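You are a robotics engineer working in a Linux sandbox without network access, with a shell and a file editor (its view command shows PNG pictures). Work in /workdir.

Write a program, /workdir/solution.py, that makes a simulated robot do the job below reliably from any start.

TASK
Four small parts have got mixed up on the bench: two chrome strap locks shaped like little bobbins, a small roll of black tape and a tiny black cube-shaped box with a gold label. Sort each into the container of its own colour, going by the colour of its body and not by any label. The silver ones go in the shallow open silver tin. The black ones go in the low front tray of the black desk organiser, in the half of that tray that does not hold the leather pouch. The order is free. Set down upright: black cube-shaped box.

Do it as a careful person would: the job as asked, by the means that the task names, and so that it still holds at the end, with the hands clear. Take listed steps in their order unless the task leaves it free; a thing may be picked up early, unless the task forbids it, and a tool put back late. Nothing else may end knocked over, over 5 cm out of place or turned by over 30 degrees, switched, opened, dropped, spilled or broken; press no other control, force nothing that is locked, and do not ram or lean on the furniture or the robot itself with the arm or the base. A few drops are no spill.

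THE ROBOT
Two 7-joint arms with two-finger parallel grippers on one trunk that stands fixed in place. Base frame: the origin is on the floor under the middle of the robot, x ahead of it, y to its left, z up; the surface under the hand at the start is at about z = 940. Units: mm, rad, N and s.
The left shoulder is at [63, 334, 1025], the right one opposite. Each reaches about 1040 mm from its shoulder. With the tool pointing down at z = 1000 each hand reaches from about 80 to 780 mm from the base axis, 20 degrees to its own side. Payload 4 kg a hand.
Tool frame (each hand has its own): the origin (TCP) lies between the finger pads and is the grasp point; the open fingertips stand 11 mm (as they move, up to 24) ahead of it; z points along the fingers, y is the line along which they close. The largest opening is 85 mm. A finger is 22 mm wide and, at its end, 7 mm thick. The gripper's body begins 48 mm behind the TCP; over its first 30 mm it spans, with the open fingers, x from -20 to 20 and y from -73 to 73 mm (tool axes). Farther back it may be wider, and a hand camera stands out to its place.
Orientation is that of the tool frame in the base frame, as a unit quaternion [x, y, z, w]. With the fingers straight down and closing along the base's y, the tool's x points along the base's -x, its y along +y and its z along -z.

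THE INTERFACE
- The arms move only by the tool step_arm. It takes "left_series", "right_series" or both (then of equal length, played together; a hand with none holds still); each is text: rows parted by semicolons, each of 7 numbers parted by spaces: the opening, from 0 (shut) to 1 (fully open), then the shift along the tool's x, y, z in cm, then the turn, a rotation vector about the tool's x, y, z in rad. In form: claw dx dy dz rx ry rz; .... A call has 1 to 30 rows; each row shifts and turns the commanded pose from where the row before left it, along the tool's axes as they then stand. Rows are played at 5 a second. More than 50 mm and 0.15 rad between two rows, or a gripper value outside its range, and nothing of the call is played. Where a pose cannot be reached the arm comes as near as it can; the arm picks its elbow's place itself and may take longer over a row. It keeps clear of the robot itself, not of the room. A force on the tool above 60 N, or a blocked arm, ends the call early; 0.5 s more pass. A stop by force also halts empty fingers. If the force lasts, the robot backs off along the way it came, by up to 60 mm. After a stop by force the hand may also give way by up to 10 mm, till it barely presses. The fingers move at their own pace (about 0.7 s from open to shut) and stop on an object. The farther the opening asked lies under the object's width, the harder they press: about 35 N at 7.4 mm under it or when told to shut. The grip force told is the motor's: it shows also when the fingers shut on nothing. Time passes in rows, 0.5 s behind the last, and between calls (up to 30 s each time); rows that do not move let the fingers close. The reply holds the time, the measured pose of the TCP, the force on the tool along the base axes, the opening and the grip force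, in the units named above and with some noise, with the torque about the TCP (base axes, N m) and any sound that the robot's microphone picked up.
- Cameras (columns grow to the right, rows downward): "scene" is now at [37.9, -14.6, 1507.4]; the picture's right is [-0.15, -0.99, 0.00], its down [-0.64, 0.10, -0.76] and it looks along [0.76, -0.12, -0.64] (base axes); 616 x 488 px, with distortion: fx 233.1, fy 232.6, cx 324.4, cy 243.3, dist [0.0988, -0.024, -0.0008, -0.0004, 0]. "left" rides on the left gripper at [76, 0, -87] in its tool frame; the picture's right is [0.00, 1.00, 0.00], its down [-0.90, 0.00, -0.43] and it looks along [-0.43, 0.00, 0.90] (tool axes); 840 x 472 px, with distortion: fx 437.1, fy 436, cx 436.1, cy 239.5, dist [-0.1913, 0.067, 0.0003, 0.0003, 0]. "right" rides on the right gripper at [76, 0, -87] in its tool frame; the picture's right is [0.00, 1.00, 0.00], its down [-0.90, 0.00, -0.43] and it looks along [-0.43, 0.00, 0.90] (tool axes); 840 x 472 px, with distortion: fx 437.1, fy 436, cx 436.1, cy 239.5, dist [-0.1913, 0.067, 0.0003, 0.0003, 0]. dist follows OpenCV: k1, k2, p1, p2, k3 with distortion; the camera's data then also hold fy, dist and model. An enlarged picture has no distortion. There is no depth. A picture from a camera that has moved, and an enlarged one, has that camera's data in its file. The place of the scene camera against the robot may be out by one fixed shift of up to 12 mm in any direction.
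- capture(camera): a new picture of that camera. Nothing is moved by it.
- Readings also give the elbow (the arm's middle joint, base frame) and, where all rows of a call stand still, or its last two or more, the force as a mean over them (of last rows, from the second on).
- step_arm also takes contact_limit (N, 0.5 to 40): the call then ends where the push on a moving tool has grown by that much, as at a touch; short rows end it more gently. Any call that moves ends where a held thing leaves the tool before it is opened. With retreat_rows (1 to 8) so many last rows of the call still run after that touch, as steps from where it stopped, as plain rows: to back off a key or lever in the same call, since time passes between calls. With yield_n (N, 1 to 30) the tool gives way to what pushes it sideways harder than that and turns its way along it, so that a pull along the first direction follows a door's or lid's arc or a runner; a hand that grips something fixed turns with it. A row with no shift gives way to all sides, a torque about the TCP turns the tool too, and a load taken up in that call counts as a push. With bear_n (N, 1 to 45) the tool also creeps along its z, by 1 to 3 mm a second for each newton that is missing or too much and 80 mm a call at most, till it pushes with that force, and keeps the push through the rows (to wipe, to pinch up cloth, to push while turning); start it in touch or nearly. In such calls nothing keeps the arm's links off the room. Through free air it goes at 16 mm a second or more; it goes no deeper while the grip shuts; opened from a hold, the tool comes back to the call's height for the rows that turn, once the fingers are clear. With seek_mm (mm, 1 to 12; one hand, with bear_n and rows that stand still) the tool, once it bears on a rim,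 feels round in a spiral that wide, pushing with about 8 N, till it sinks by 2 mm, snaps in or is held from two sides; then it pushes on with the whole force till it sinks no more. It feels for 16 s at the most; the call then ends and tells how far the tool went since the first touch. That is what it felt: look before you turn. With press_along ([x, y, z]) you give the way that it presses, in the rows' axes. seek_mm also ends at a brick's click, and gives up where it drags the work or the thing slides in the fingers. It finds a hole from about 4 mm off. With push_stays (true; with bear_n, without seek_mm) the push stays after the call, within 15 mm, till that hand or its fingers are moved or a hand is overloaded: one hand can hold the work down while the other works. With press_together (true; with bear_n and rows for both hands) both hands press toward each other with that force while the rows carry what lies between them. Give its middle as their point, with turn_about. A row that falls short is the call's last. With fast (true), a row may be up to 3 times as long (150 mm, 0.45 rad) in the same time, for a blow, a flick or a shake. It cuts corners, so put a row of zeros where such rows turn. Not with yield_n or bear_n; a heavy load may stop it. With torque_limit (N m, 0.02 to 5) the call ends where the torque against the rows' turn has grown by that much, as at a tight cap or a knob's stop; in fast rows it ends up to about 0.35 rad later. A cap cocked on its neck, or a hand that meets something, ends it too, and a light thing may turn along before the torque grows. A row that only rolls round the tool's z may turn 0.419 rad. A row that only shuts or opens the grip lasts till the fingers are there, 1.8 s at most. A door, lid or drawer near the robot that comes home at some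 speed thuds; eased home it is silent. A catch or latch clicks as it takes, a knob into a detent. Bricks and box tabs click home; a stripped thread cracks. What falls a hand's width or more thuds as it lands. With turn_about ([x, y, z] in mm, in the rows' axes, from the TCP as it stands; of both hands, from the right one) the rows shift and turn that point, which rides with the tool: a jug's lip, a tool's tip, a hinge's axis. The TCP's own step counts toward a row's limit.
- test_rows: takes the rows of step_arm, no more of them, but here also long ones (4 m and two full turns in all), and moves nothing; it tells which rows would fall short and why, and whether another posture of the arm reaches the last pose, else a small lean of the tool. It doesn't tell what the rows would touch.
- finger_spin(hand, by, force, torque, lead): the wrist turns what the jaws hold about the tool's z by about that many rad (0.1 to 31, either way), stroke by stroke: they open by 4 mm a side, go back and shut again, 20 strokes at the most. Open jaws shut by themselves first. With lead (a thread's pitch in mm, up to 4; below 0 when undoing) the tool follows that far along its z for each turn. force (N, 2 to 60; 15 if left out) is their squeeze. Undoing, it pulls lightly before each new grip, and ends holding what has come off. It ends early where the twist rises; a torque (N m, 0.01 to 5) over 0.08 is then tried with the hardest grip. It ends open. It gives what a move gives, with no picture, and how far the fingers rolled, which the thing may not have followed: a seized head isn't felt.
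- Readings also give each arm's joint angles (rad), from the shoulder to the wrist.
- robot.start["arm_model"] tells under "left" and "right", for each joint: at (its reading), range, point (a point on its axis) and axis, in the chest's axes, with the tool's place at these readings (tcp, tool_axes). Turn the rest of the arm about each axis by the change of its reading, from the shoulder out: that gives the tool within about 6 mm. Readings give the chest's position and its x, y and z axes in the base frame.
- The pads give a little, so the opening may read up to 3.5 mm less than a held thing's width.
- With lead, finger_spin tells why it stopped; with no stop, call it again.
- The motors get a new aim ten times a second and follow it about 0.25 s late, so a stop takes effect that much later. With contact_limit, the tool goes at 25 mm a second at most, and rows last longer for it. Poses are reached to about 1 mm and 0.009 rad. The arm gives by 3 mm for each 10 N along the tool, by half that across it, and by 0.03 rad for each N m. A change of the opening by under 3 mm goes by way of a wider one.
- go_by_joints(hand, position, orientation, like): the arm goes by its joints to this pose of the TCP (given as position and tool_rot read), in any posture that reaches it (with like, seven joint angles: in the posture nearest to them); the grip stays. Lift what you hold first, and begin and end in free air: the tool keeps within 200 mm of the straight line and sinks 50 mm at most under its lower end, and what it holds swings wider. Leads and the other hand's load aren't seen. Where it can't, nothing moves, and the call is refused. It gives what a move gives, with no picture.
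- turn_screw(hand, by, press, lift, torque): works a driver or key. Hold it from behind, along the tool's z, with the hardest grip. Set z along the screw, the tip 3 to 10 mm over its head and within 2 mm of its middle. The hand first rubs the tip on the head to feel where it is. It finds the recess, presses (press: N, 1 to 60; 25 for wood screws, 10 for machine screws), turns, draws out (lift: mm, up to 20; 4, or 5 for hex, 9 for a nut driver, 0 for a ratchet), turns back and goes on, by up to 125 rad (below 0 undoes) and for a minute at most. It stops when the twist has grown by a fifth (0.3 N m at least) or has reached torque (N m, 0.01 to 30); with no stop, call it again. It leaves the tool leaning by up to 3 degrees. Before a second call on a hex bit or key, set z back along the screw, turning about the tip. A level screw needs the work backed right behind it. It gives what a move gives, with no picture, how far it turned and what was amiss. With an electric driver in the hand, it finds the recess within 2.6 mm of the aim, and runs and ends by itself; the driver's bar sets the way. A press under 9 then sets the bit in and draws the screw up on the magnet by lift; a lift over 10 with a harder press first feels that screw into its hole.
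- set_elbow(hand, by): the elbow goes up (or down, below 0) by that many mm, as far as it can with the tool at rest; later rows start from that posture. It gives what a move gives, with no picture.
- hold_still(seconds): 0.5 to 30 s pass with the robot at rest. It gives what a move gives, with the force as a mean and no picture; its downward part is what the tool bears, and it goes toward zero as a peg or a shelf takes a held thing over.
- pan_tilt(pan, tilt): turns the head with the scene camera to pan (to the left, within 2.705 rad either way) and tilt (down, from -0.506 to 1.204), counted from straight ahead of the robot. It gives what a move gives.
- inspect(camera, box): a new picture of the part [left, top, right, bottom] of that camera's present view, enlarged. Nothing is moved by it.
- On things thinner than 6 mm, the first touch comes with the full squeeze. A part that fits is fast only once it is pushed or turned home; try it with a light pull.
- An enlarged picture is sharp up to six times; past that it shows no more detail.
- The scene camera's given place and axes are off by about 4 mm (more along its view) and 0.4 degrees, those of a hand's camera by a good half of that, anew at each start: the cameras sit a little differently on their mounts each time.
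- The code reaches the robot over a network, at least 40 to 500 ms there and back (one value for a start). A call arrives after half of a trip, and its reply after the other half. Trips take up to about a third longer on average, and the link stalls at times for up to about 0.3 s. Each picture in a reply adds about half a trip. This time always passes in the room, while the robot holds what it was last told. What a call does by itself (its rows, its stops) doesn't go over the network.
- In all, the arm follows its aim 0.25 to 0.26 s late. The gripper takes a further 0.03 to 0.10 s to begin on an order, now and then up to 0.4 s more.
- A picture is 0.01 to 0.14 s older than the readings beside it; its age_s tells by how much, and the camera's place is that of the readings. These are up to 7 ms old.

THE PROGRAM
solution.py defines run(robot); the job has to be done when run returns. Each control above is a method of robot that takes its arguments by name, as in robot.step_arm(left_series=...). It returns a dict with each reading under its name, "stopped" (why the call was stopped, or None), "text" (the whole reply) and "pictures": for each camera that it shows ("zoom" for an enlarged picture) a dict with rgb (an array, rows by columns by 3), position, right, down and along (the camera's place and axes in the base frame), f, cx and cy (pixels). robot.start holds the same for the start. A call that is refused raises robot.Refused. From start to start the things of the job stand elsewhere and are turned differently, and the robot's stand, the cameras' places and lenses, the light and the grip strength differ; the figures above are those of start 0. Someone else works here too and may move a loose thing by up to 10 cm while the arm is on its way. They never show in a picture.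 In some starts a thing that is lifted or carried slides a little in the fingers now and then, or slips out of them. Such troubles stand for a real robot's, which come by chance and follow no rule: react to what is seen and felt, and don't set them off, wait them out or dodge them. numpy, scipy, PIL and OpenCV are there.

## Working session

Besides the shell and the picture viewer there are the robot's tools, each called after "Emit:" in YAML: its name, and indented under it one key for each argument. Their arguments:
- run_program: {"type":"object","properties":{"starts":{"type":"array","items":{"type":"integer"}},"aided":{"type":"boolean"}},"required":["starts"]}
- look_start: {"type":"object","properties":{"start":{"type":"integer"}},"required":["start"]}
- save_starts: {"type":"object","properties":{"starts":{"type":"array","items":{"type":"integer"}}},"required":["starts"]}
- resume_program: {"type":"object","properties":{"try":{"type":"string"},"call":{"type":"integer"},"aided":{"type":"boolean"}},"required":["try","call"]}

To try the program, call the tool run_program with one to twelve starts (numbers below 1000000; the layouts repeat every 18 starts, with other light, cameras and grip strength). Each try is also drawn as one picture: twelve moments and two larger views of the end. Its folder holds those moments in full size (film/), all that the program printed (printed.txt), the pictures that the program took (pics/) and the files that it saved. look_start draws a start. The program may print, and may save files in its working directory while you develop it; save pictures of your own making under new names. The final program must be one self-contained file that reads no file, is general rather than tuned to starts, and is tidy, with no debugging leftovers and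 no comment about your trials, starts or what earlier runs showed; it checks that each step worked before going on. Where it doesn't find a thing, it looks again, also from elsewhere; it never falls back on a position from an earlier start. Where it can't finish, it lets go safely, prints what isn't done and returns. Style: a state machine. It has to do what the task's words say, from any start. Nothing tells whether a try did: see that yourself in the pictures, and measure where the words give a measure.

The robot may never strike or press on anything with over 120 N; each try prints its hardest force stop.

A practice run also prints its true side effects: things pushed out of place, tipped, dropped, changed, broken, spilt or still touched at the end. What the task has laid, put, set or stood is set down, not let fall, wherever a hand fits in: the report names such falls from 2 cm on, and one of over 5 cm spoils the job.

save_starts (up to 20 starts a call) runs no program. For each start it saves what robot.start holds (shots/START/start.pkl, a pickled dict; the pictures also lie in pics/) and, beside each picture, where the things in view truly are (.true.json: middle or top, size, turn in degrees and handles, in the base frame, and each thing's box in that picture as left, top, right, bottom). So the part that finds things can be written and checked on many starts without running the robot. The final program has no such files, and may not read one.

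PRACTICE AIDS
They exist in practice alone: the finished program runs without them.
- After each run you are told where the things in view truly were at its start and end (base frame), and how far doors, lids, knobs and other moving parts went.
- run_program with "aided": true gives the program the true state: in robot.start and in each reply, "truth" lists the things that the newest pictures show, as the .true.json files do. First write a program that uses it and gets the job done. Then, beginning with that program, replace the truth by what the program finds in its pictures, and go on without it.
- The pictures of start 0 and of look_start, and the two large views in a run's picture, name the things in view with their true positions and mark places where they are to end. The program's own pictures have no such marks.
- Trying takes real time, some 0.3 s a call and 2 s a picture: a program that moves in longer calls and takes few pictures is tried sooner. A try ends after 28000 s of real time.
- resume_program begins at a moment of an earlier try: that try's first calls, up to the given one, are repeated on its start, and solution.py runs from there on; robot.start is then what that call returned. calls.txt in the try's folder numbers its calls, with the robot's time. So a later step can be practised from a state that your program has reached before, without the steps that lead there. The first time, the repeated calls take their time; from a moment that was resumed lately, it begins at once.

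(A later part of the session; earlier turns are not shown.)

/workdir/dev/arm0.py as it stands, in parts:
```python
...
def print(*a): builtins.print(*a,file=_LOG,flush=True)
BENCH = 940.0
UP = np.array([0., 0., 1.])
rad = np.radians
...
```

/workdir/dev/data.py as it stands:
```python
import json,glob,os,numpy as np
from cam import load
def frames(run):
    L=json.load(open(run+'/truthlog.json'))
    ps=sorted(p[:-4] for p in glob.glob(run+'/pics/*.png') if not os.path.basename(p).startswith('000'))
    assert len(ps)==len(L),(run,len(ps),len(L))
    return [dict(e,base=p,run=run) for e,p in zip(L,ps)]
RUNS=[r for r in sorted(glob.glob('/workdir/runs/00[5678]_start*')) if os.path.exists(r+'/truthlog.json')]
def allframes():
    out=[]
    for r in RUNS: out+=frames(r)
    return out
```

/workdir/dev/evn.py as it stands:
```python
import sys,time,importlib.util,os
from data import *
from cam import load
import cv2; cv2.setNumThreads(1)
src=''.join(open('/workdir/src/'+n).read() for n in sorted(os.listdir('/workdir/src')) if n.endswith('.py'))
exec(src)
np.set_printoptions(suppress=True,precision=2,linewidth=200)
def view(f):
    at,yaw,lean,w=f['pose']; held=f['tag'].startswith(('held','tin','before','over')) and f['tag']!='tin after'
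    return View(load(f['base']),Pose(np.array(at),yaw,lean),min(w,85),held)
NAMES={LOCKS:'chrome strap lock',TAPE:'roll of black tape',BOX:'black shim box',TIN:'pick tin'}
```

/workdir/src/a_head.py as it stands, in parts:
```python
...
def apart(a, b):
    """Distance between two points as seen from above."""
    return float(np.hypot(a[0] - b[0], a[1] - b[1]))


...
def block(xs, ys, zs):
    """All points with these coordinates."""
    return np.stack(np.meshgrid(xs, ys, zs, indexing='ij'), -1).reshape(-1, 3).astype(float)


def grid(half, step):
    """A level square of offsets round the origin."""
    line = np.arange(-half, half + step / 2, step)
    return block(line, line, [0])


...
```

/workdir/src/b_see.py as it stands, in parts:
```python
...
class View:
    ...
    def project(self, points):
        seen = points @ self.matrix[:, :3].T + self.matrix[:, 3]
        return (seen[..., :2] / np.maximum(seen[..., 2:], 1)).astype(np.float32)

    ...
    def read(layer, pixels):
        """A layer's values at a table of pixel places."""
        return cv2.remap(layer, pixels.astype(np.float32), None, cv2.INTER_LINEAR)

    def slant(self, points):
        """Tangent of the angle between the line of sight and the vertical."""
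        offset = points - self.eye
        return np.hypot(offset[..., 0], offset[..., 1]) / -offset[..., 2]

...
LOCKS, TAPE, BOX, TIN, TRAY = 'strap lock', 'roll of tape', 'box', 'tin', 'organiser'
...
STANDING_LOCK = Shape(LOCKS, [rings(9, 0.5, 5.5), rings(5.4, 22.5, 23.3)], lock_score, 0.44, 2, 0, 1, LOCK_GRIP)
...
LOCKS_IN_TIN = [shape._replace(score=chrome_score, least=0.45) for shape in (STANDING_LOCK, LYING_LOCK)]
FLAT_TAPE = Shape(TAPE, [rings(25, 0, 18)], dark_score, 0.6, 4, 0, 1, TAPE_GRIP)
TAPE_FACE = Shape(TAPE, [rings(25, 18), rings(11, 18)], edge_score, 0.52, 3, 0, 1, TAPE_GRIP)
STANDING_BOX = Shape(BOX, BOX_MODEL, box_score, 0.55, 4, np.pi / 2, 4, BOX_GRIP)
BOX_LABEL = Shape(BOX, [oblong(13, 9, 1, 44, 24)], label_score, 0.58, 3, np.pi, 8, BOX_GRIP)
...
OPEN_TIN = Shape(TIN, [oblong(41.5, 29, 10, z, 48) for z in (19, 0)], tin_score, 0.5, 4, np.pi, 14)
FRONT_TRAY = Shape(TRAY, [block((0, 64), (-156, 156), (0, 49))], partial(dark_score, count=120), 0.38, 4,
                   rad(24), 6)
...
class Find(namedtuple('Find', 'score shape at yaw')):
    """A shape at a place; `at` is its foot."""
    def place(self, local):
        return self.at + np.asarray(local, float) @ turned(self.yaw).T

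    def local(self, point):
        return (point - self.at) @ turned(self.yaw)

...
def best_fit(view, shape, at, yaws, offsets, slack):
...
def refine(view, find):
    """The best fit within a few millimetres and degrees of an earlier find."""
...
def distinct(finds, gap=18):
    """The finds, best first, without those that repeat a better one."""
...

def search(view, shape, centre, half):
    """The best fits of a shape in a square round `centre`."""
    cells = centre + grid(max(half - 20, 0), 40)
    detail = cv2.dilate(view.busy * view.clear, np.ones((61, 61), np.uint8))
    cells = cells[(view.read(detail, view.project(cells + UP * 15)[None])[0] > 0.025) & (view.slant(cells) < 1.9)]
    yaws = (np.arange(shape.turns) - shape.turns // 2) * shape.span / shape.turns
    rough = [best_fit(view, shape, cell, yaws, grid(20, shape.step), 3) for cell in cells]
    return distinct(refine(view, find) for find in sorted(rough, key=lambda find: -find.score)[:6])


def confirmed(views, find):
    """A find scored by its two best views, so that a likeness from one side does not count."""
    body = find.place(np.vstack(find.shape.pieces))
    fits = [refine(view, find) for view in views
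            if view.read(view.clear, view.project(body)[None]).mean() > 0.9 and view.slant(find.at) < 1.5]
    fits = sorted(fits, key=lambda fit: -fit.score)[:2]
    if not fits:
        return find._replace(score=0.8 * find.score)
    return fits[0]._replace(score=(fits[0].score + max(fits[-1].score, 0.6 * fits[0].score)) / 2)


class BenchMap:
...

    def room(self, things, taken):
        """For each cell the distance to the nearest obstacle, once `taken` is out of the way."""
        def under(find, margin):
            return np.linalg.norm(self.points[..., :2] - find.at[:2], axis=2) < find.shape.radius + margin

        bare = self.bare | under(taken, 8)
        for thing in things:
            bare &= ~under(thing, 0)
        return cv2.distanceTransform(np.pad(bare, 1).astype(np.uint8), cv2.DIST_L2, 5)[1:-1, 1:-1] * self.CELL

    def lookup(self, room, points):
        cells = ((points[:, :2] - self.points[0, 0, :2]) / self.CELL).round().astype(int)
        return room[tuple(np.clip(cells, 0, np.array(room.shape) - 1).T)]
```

```bash
cd /workdir; cat > dev/evt.py <<'E'
from evn import *
from multiprocessing import Pool
def tray(r): 
    T=[t for g in frames(r) for t in g['truth'] if 'tray' in t['name']]
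    return np.array(T[0]['top'])+[-34.4,83,-4] if T else None
def job(r):
    o=r[-11:]; T=tray(r)
    if T is None: return o
    for f in frames(r):
        if f['tag']=='org_far':
            t0=time.time(); v=view(f); F=search(v,FRONT_TRAY,np.array([750,300,BENCH]),260)
            o+=' far '+' '.join(f"{g.score:.2f}{(g.at-T)[:2].round()}{np.degrees(g.yaw):.0f}" for g in F[:3])+f' {time.time()-t0:.0f}s'; g0=F[0]
        if f['tag']=='org_near':
            v=view(f); g=refine(v,g0); g2=search(v,FRONT_TRAY,g0.at,20)
            o+=f" near {g.score:.2f}{(g.at-T)[:2].round(1)}{np.degrees(g.yaw):.1f} "+(f"{g2[0].score:.2f}{(g2[0].at-T)[:2].round(1)}" if g2 else 'none')
    return o
if __name__=='__main__':
    for o in Pool(2).map(job,RUNS): print(o)
E
cd dev; python3 evt.py
```

```text
/005_start0 far 0.47[3. 0.]0 0.35[60.  2.]0 0.31[  2. -83.]-3 2s near 0.48[ 2.  -1.6]-0.3 0.48[ 2.  -1.6]
/006_start1 far 0.51[ 1. -0.]-1 0.37[ 2. 19.]-1 0.35[  0. -73.]0 1s near 0.49[ 0.  -1.6]-0.4 0.49[ 0.  -1.6]
/006_start2 far 0.49[1. 3.]-0 0.40[56.  2.]0 0.37[  1. -34.]-1 1s near 0.50[1.  0.8]-0.1 0.50[1.  1.2]
/006_start3 far 0.49[ 1. -0.]0 0.38[57. -0.]0 0.37[ 3. 25.]0 1s near 0.52[ 1.8 -1. ]0.0 0.52[ 1.8 -1. ]
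/006_start4 far 0.46[-0.  2.]0 0.35[61.  6.]-6 0.33[-153. -125.]1 1s near 0.50[0.  1.8]0.3 0.50[0.  1.8]
/006_start5 far 0.46[-3.  0.]-0 0.36[-156. -130.]-1 0.36[55.  0.]-5 1s
/006_start6 far 0.47[-2. -3.]-1 0.36[ -2. -27.]-0 0.35[61.  8.]-1 1s near 0.50[-2.8  0.8]-0.3 0.50[-2.8  0.8]
/006_start7 far 0.50[-1.  2.]-0 0.38[56.  2.]0 1s near 0.51[-1.  2.]0.5 0.51[-1.  2.]
/006_start8 far 0.49[0. 0.]0 0.34[  1. -48.]0 0.33[248.  43.]-2 1s near 0.49[0.2 1. ]0.0 0.49[0.2 1. ]
/006_start9 far 0.50[5. 1.]-0 0.37[255.  42.]-2 0.36[  5. -35.]0 1s near 0.49[4.  1.4]-0.4 0.49[3.2 0.8]
007_start10 far 0.45[-3. -3.]-0 0.35[ -2. -45.]-0 1s near 0.53[-3.  0.]0.1 0.52[-2.2  0.8]
007_start11 far 0.50[ 3. -2.]-0 0.38[280.  39.]-1 0.38[60.  1.]0 1s near 0.49[1.4 2.4]-0.3 0.49[1.4 2.4]
007_start12 far 0.50[-1. -3.]0 0.42[ 0. 17.]-1 0.37[63. 48.]0 1s
007_start13 far 0.46[ 0. -6.]0 0.36[  1. -37.]0 0.34[ 1. 49.]-0 1s near 0.48[-1.  -2.4]0.5 0.48[-1.4 -2.2]
007_start14 far 0.48[-4. -3.]-0 0.38[-3. 15.]-0 0.37[267.  33.]-1 1s near 0.50[-4.6 -0.6]0.0 0.50[-4.2 -0.4]
007_start15 far 0.54[ 0. -4.]0 0.39[65. 78.]-0 0.37[ 1. 27.]0 1s near 0.48[-4.  -4.6]0.1 0.48[-3.6 -2.2]
007_start16 far 0.48[ 6. -1.]1 0.40[ 7. 18.]-0 0.39[71. 50.]0 1s near 0.52[4.2 1.2]0.0 0.52[4.2 1.2]
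007_start17 far 0.47[ 0. -0.]-0 0.38[269.  37.]-1 0.36[  0. -32.]-0 1s near 0.51[0.  3.4]0.0 0.51[0.  3.6]
007_start21 far 0.53[-2. -2.]-0 0.39[-2. 17.]-0 0.39[54. -2.]0 3s near 0.53[-2.2 -1.6]0.3 0.53[-2.6 -1.4]
007_start22 far 0.52[ 2. -3.]0 0.37[ 1. 33.]-0 0.36[-153. -173.]-1 1s near 0.50[ 0.8 -1. ]0.0 0.50[ 0.8 -1. ]
/008_start0
008_start13
/008_start3
```

```bash
cd /workdir; python3 - <<'E'
s=open('src/b_see.py').read()
a=s.index('def search(view'); b=s.index('def confirmed(')
s=s[:a]+'''def rough_fit(view, shape, at, half):
    yaws = (np.arange(shape.turns) - shape.turns // 2) * shape.span / shape.turns
    return best_fit(view, shape, at, yaws, grid(half, shape.step), 3)


def fit_near(view, shape, at, half=16):
    """The best fit of a shape, in any yaw, close to a given place."""
    return refine(view, rough_fit(view, shape, at, half))


def search(view, shape, centre, half):
    """The best fits of a shape in a wide square round `centre`."""
    cells = centre + grid(half - 20, 40)
    detail = cv2.dilate(view.busy * view.clear, np.ones((31, 31), np.uint8))
    detail = view.read(detail, view.project(cells[:, None] + grid(14, 14) + UP * 15)).max(1)
    rough = [rough_fit(view, shape, cell, 20) for cell in cells[(detail > 0.025) & (view.slant(cells) < 1.9)]]
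    return distinct(refine(view, find) for find in sorted(rough, key=lambda find: -find.score)[:6])


'''+s[b:]
a=s.index('    def room(self')
s=s[:a]+'''    def room(self, things, taken):
        """A function that tells how far points are from the nearest obstacle, once `taken` is gone."""
        def under(find, margin):
            return np.linalg.norm(self.points[..., :2] - find.at[:2], axis=2) < find.shape.radius + margin

        bare = self.bare | under(taken, 8)
        for thing in things:
            bare &= ~under(thing, 0)
        distances = cv2.distanceTransform(np.pad(bare, 1).astype(np.uint8), cv2.DIST_L2, 5) * self.CELL

        def room_at(points):
            cells = ((points[..., :2] - self.points[0, 0, :2]) / self.CELL).round().astype(int) + 1
            return distances[tuple(np.clip(cells, 0, np.array(distances.shape) - 1).T)]

        return room_at


'''
s=s.replace("count=120), 0.38, 4,","count=120), 0.41, 4,")
open('src/b_see.py','w').write(s)
E
cat > dev/ev2.py <<'E'
from evn import *
from multiprocessing import Pool
BAD=('006_start3','006_start4','006_start7')
def tray(r): 
    T=[t for g in frames(r) for t in g['truth'] if 'tray' in t['name']]
    return np.array(T[0]['top'])+[-34.4,83,-4] if T else None
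def job(r):
    out=[]
    for f in frames(r):
        if not f['pose'] or (r[-10:] in BAD and 'left' in f['base']): continue
        tag=f['tag']; T=f['truth']
        def near(name): 
            L=[t for t in T if t['name']==name]
            return min(L,key=lambda t:apart(t['centre'],f['pose'][0])) if L else None
        for kind,sh in ((LOCKS,STANDING_LOCK),(TAPE,FLAT_TAPE),(BOX,STANDING_BOX)):
            if tag in('hover '+NAMES[kind],'near '+NAMES[kind]):
                t=near(NAMES[kind]); v=view(f); c=np.r_[t['centre'][:2],BENCH]
                if apart(c,f['pose'][0])>45: 
                    g=fit_near(v,sh,np.r_[f['pose'][0][:2],BENCH]); out.append((tag[:10]+' gone',g.score,0)); continue
                g=fit_near(v,sh,c+[3,-3,0]); out.append((tag[:10],g.score,apart(g.at,c)))
        if tag in('tin','tin near','tin after'):
            t=near('pick tin'); v=view(f); c=np.r_[t['centre'][:2],BENCH]
            g=refine(v,Find(0,OPEN_TIN,c+[2,-2,0],rad(t['yaw']))); out.append((tag+' refine',g.score,apart(g.at,c)))
            for d in ([60,0,0],[-45,45,0],[0,-40,0],[20,20,0]):
                g=refine(v,Find(0,OPEN_TIN,c+d,rad(t['yaw']))); out.append((tag+' off',g.score,0))
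        if tag in('tin after','survey3'):
            t=near('pick tin')
            if t is None: continue
            v=view(f); tin=Find(0,OPEN_TIN,np.r_[t['centre'][:2],BENCH],rad(t['yaw']))
            L=[np.array(x['centre']) for x in T if 'strap lock' in x['name'] and (abs(tin.local(np.array(x['centre'])))[:2]<[40,28]).all() and x['centre'][2]<960]
            for sh in LOCKS_IN_TIN:
                G=distinct(g for p in tin.place(block((-24,-8,8,24),(-10,10),[4])) for g in [fit_near(v,sh,p,8)] if (abs(tin.local(g.at))[:2]<[34,22]).all())
                nm=tag+(' lying' if sh.lying else ' standing')
                for l in L: out.append((nm+' true',max([g.score for g in G if apart(g.at,l)<12]+[0]),0))
                out.append((nm+' false',max([g.score for g in G if all(apart(g.at,l)>=12 for l in L)]+[0]),0))
        if tag in('tray after','tray final','org_near'):
            v=view(f); o=tray(r)
            for sh in (TAPE_FACE,BOX_LABEL):
                t=near(NAMES[sh.kind]); G=distinct(fit_near(v,sh,o+[33,y,8]) for y in (-24,-56,-88,-120))
                if t and t['centre'][0]>o[0]: out.append(('tray '+sh.kind+' true',max([g.score for g in G if apart(g.at,t['centre'])<12]+[0]),0))
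                out.append(('tray '+sh.kind+' false',max([g.score for g in G if not t or apart(g.at,t['centre'])>=12]+[0]),0))
    return out
if __name__=='__main__':
    R={}
    for o in Pool(2).map(job,RUNS):
        for k,s,e in o: R.setdefault(k,[]).append((s,e))
    for k in sorted(R):
        a=np.array(R[k]); s=np.sort(a[:,0]); print(f'{k:28s} n={len(s):3d} low {s[:4]} med {np.median(s):.2f} high {s[-4:]} err med {np.median(a[:,1]):.1f} max {a[:,1].max():.1f}')
E
cd dev; time python3 ev2.py
```

```text
hover blac                   n= 13 low [0.76 0.79 0.82 0.82] med 0.83 high [0.83 0.83 0.83 0.83] err med 3.4 max 6.1
hover blac gone              n=  2 low [0.15 0.18] med 0.16 high [0.15 0.18] err med 0.0 max 0.0
hover chro                   n= 45 low [0.45 0.47 0.53 0.56] med 0.62 high [0.68 0.69 0.7  0.73] err med 1.9 max 4.2
hover roll                   n= 15 low [0.78 0.78 0.79 0.79] med 0.81 high [0.82 0.82 0.83 0.83] err med 2.8 max 4.6
near black                   n=  9 low [0.73 0.78 0.8  0.81] med 0.82 high [0.83 0.83 0.84 0.84] err med 3.4 max 6.6
near chrom                   n= 20 low [0.51 0.54 0.55 0.55] med 0.60 high [0.64 0.65 0.65 0.68] err med 1.3 max 4.7
near chrom gone              n=  3 low [0.01 0.01 0.08] med 0.01 high [0.01 0.01 0.08] err med 0.0 max 0.0
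near roll                    n=  9 low [0.79 0.8  0.81 0.81] med 0.81 high [0.81 0.83 0.83 0.84] err med 2.8 max 4.5
survey3 lying false          n= 20 low [0. 0. 0. 0.] med 0.40 high [0.49 0.5  0.54 0.54] err med 0.0 max 0.0
survey3 standing false       n= 20 low [0. 0. 0. 0.] med 0.30 high [0.39 0.4  0.41 0.42] err med 0.0 max 0.0
tin after lying false        n= 39 low [0. 0. 0. 0.] med 0.40 high [0.46 0.48 0.5  0.52] err med 0.0 max 0.0
tin after lying true         n= 58 low [0.   0.36 0.39 0.4 ] med 0.50 high [0.63 0.65 0.65 0.66] err med 0.0 max 0.0
tin after off                n=156 low [0.02 0.03 0.04 0.04] med 0.11 high [0.25 0.26 0.28 0.29] err med 0.0 max 0.0
tin after refine             n= 39 low [0.55 0.57 0.58 0.59] med 0.71 high [0.78 0.79 0.8  0.8 ] err med 2.2 max 4.2
tin after standing false     n= 39 low [0. 0. 0. 0.] med 0.28 high [0.39 0.42 0.43 0.44] err med 0.0 max 0.0
tin after standing true      n= 58 low [0.48 0.52 0.52 0.54] med 0.64 high [0.72 0.73 0.73 0.73] err med 0.0 max 0.0
tin near off                 n= 76 low [0. 0. 0. 0.] med 0.07 high [0.15 0.19 0.23 0.25] err med 0.0 max 0.0
tin near refine              n= 19 low [0.37 0.54 0.57 0.59] med 0.64 high [0.68 0.68 0.71 0.71] err med 2.1 max 4.8
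tin off                      n=160 low [0. 0. 0. 0.] med 0.07 high [0.27 0.28 0.29 0.33] err med 0.0 max 0.0
tin refine                   n= 40 low [0.   0.4  0.46 0.54] med 0.66 high [0.73 0.73 0.75 0.76] err med 2.2 max 14.7
tray box false               n= 59 low [0.13 0.19 0.2  0.21] med 0.24 high [0.28 0.28 0.3  0.3 ] err med 0.0 max 0.0
tray box true                n= 29 low [0.75 0.75 0.75 0.75] med 0.77 high [0.79 0.79 0.79 0.79] err med 0.0 max 0.0
tray roll of tape false      n= 59 low [0.22 0.23 0.23 0.23] med 0.27 high [0.34 0.34 0.35 0.36] err med 0.0 max 0.0
tray roll of tape true       n= 44 low [0.64 0.64 0.66 0.66] med 0.73 high [0.8  0.8  0.8  0.83] err med 0.0 max 0.0
real	0m37.966s
user	1m9.671s
sys	0m1.070s
```

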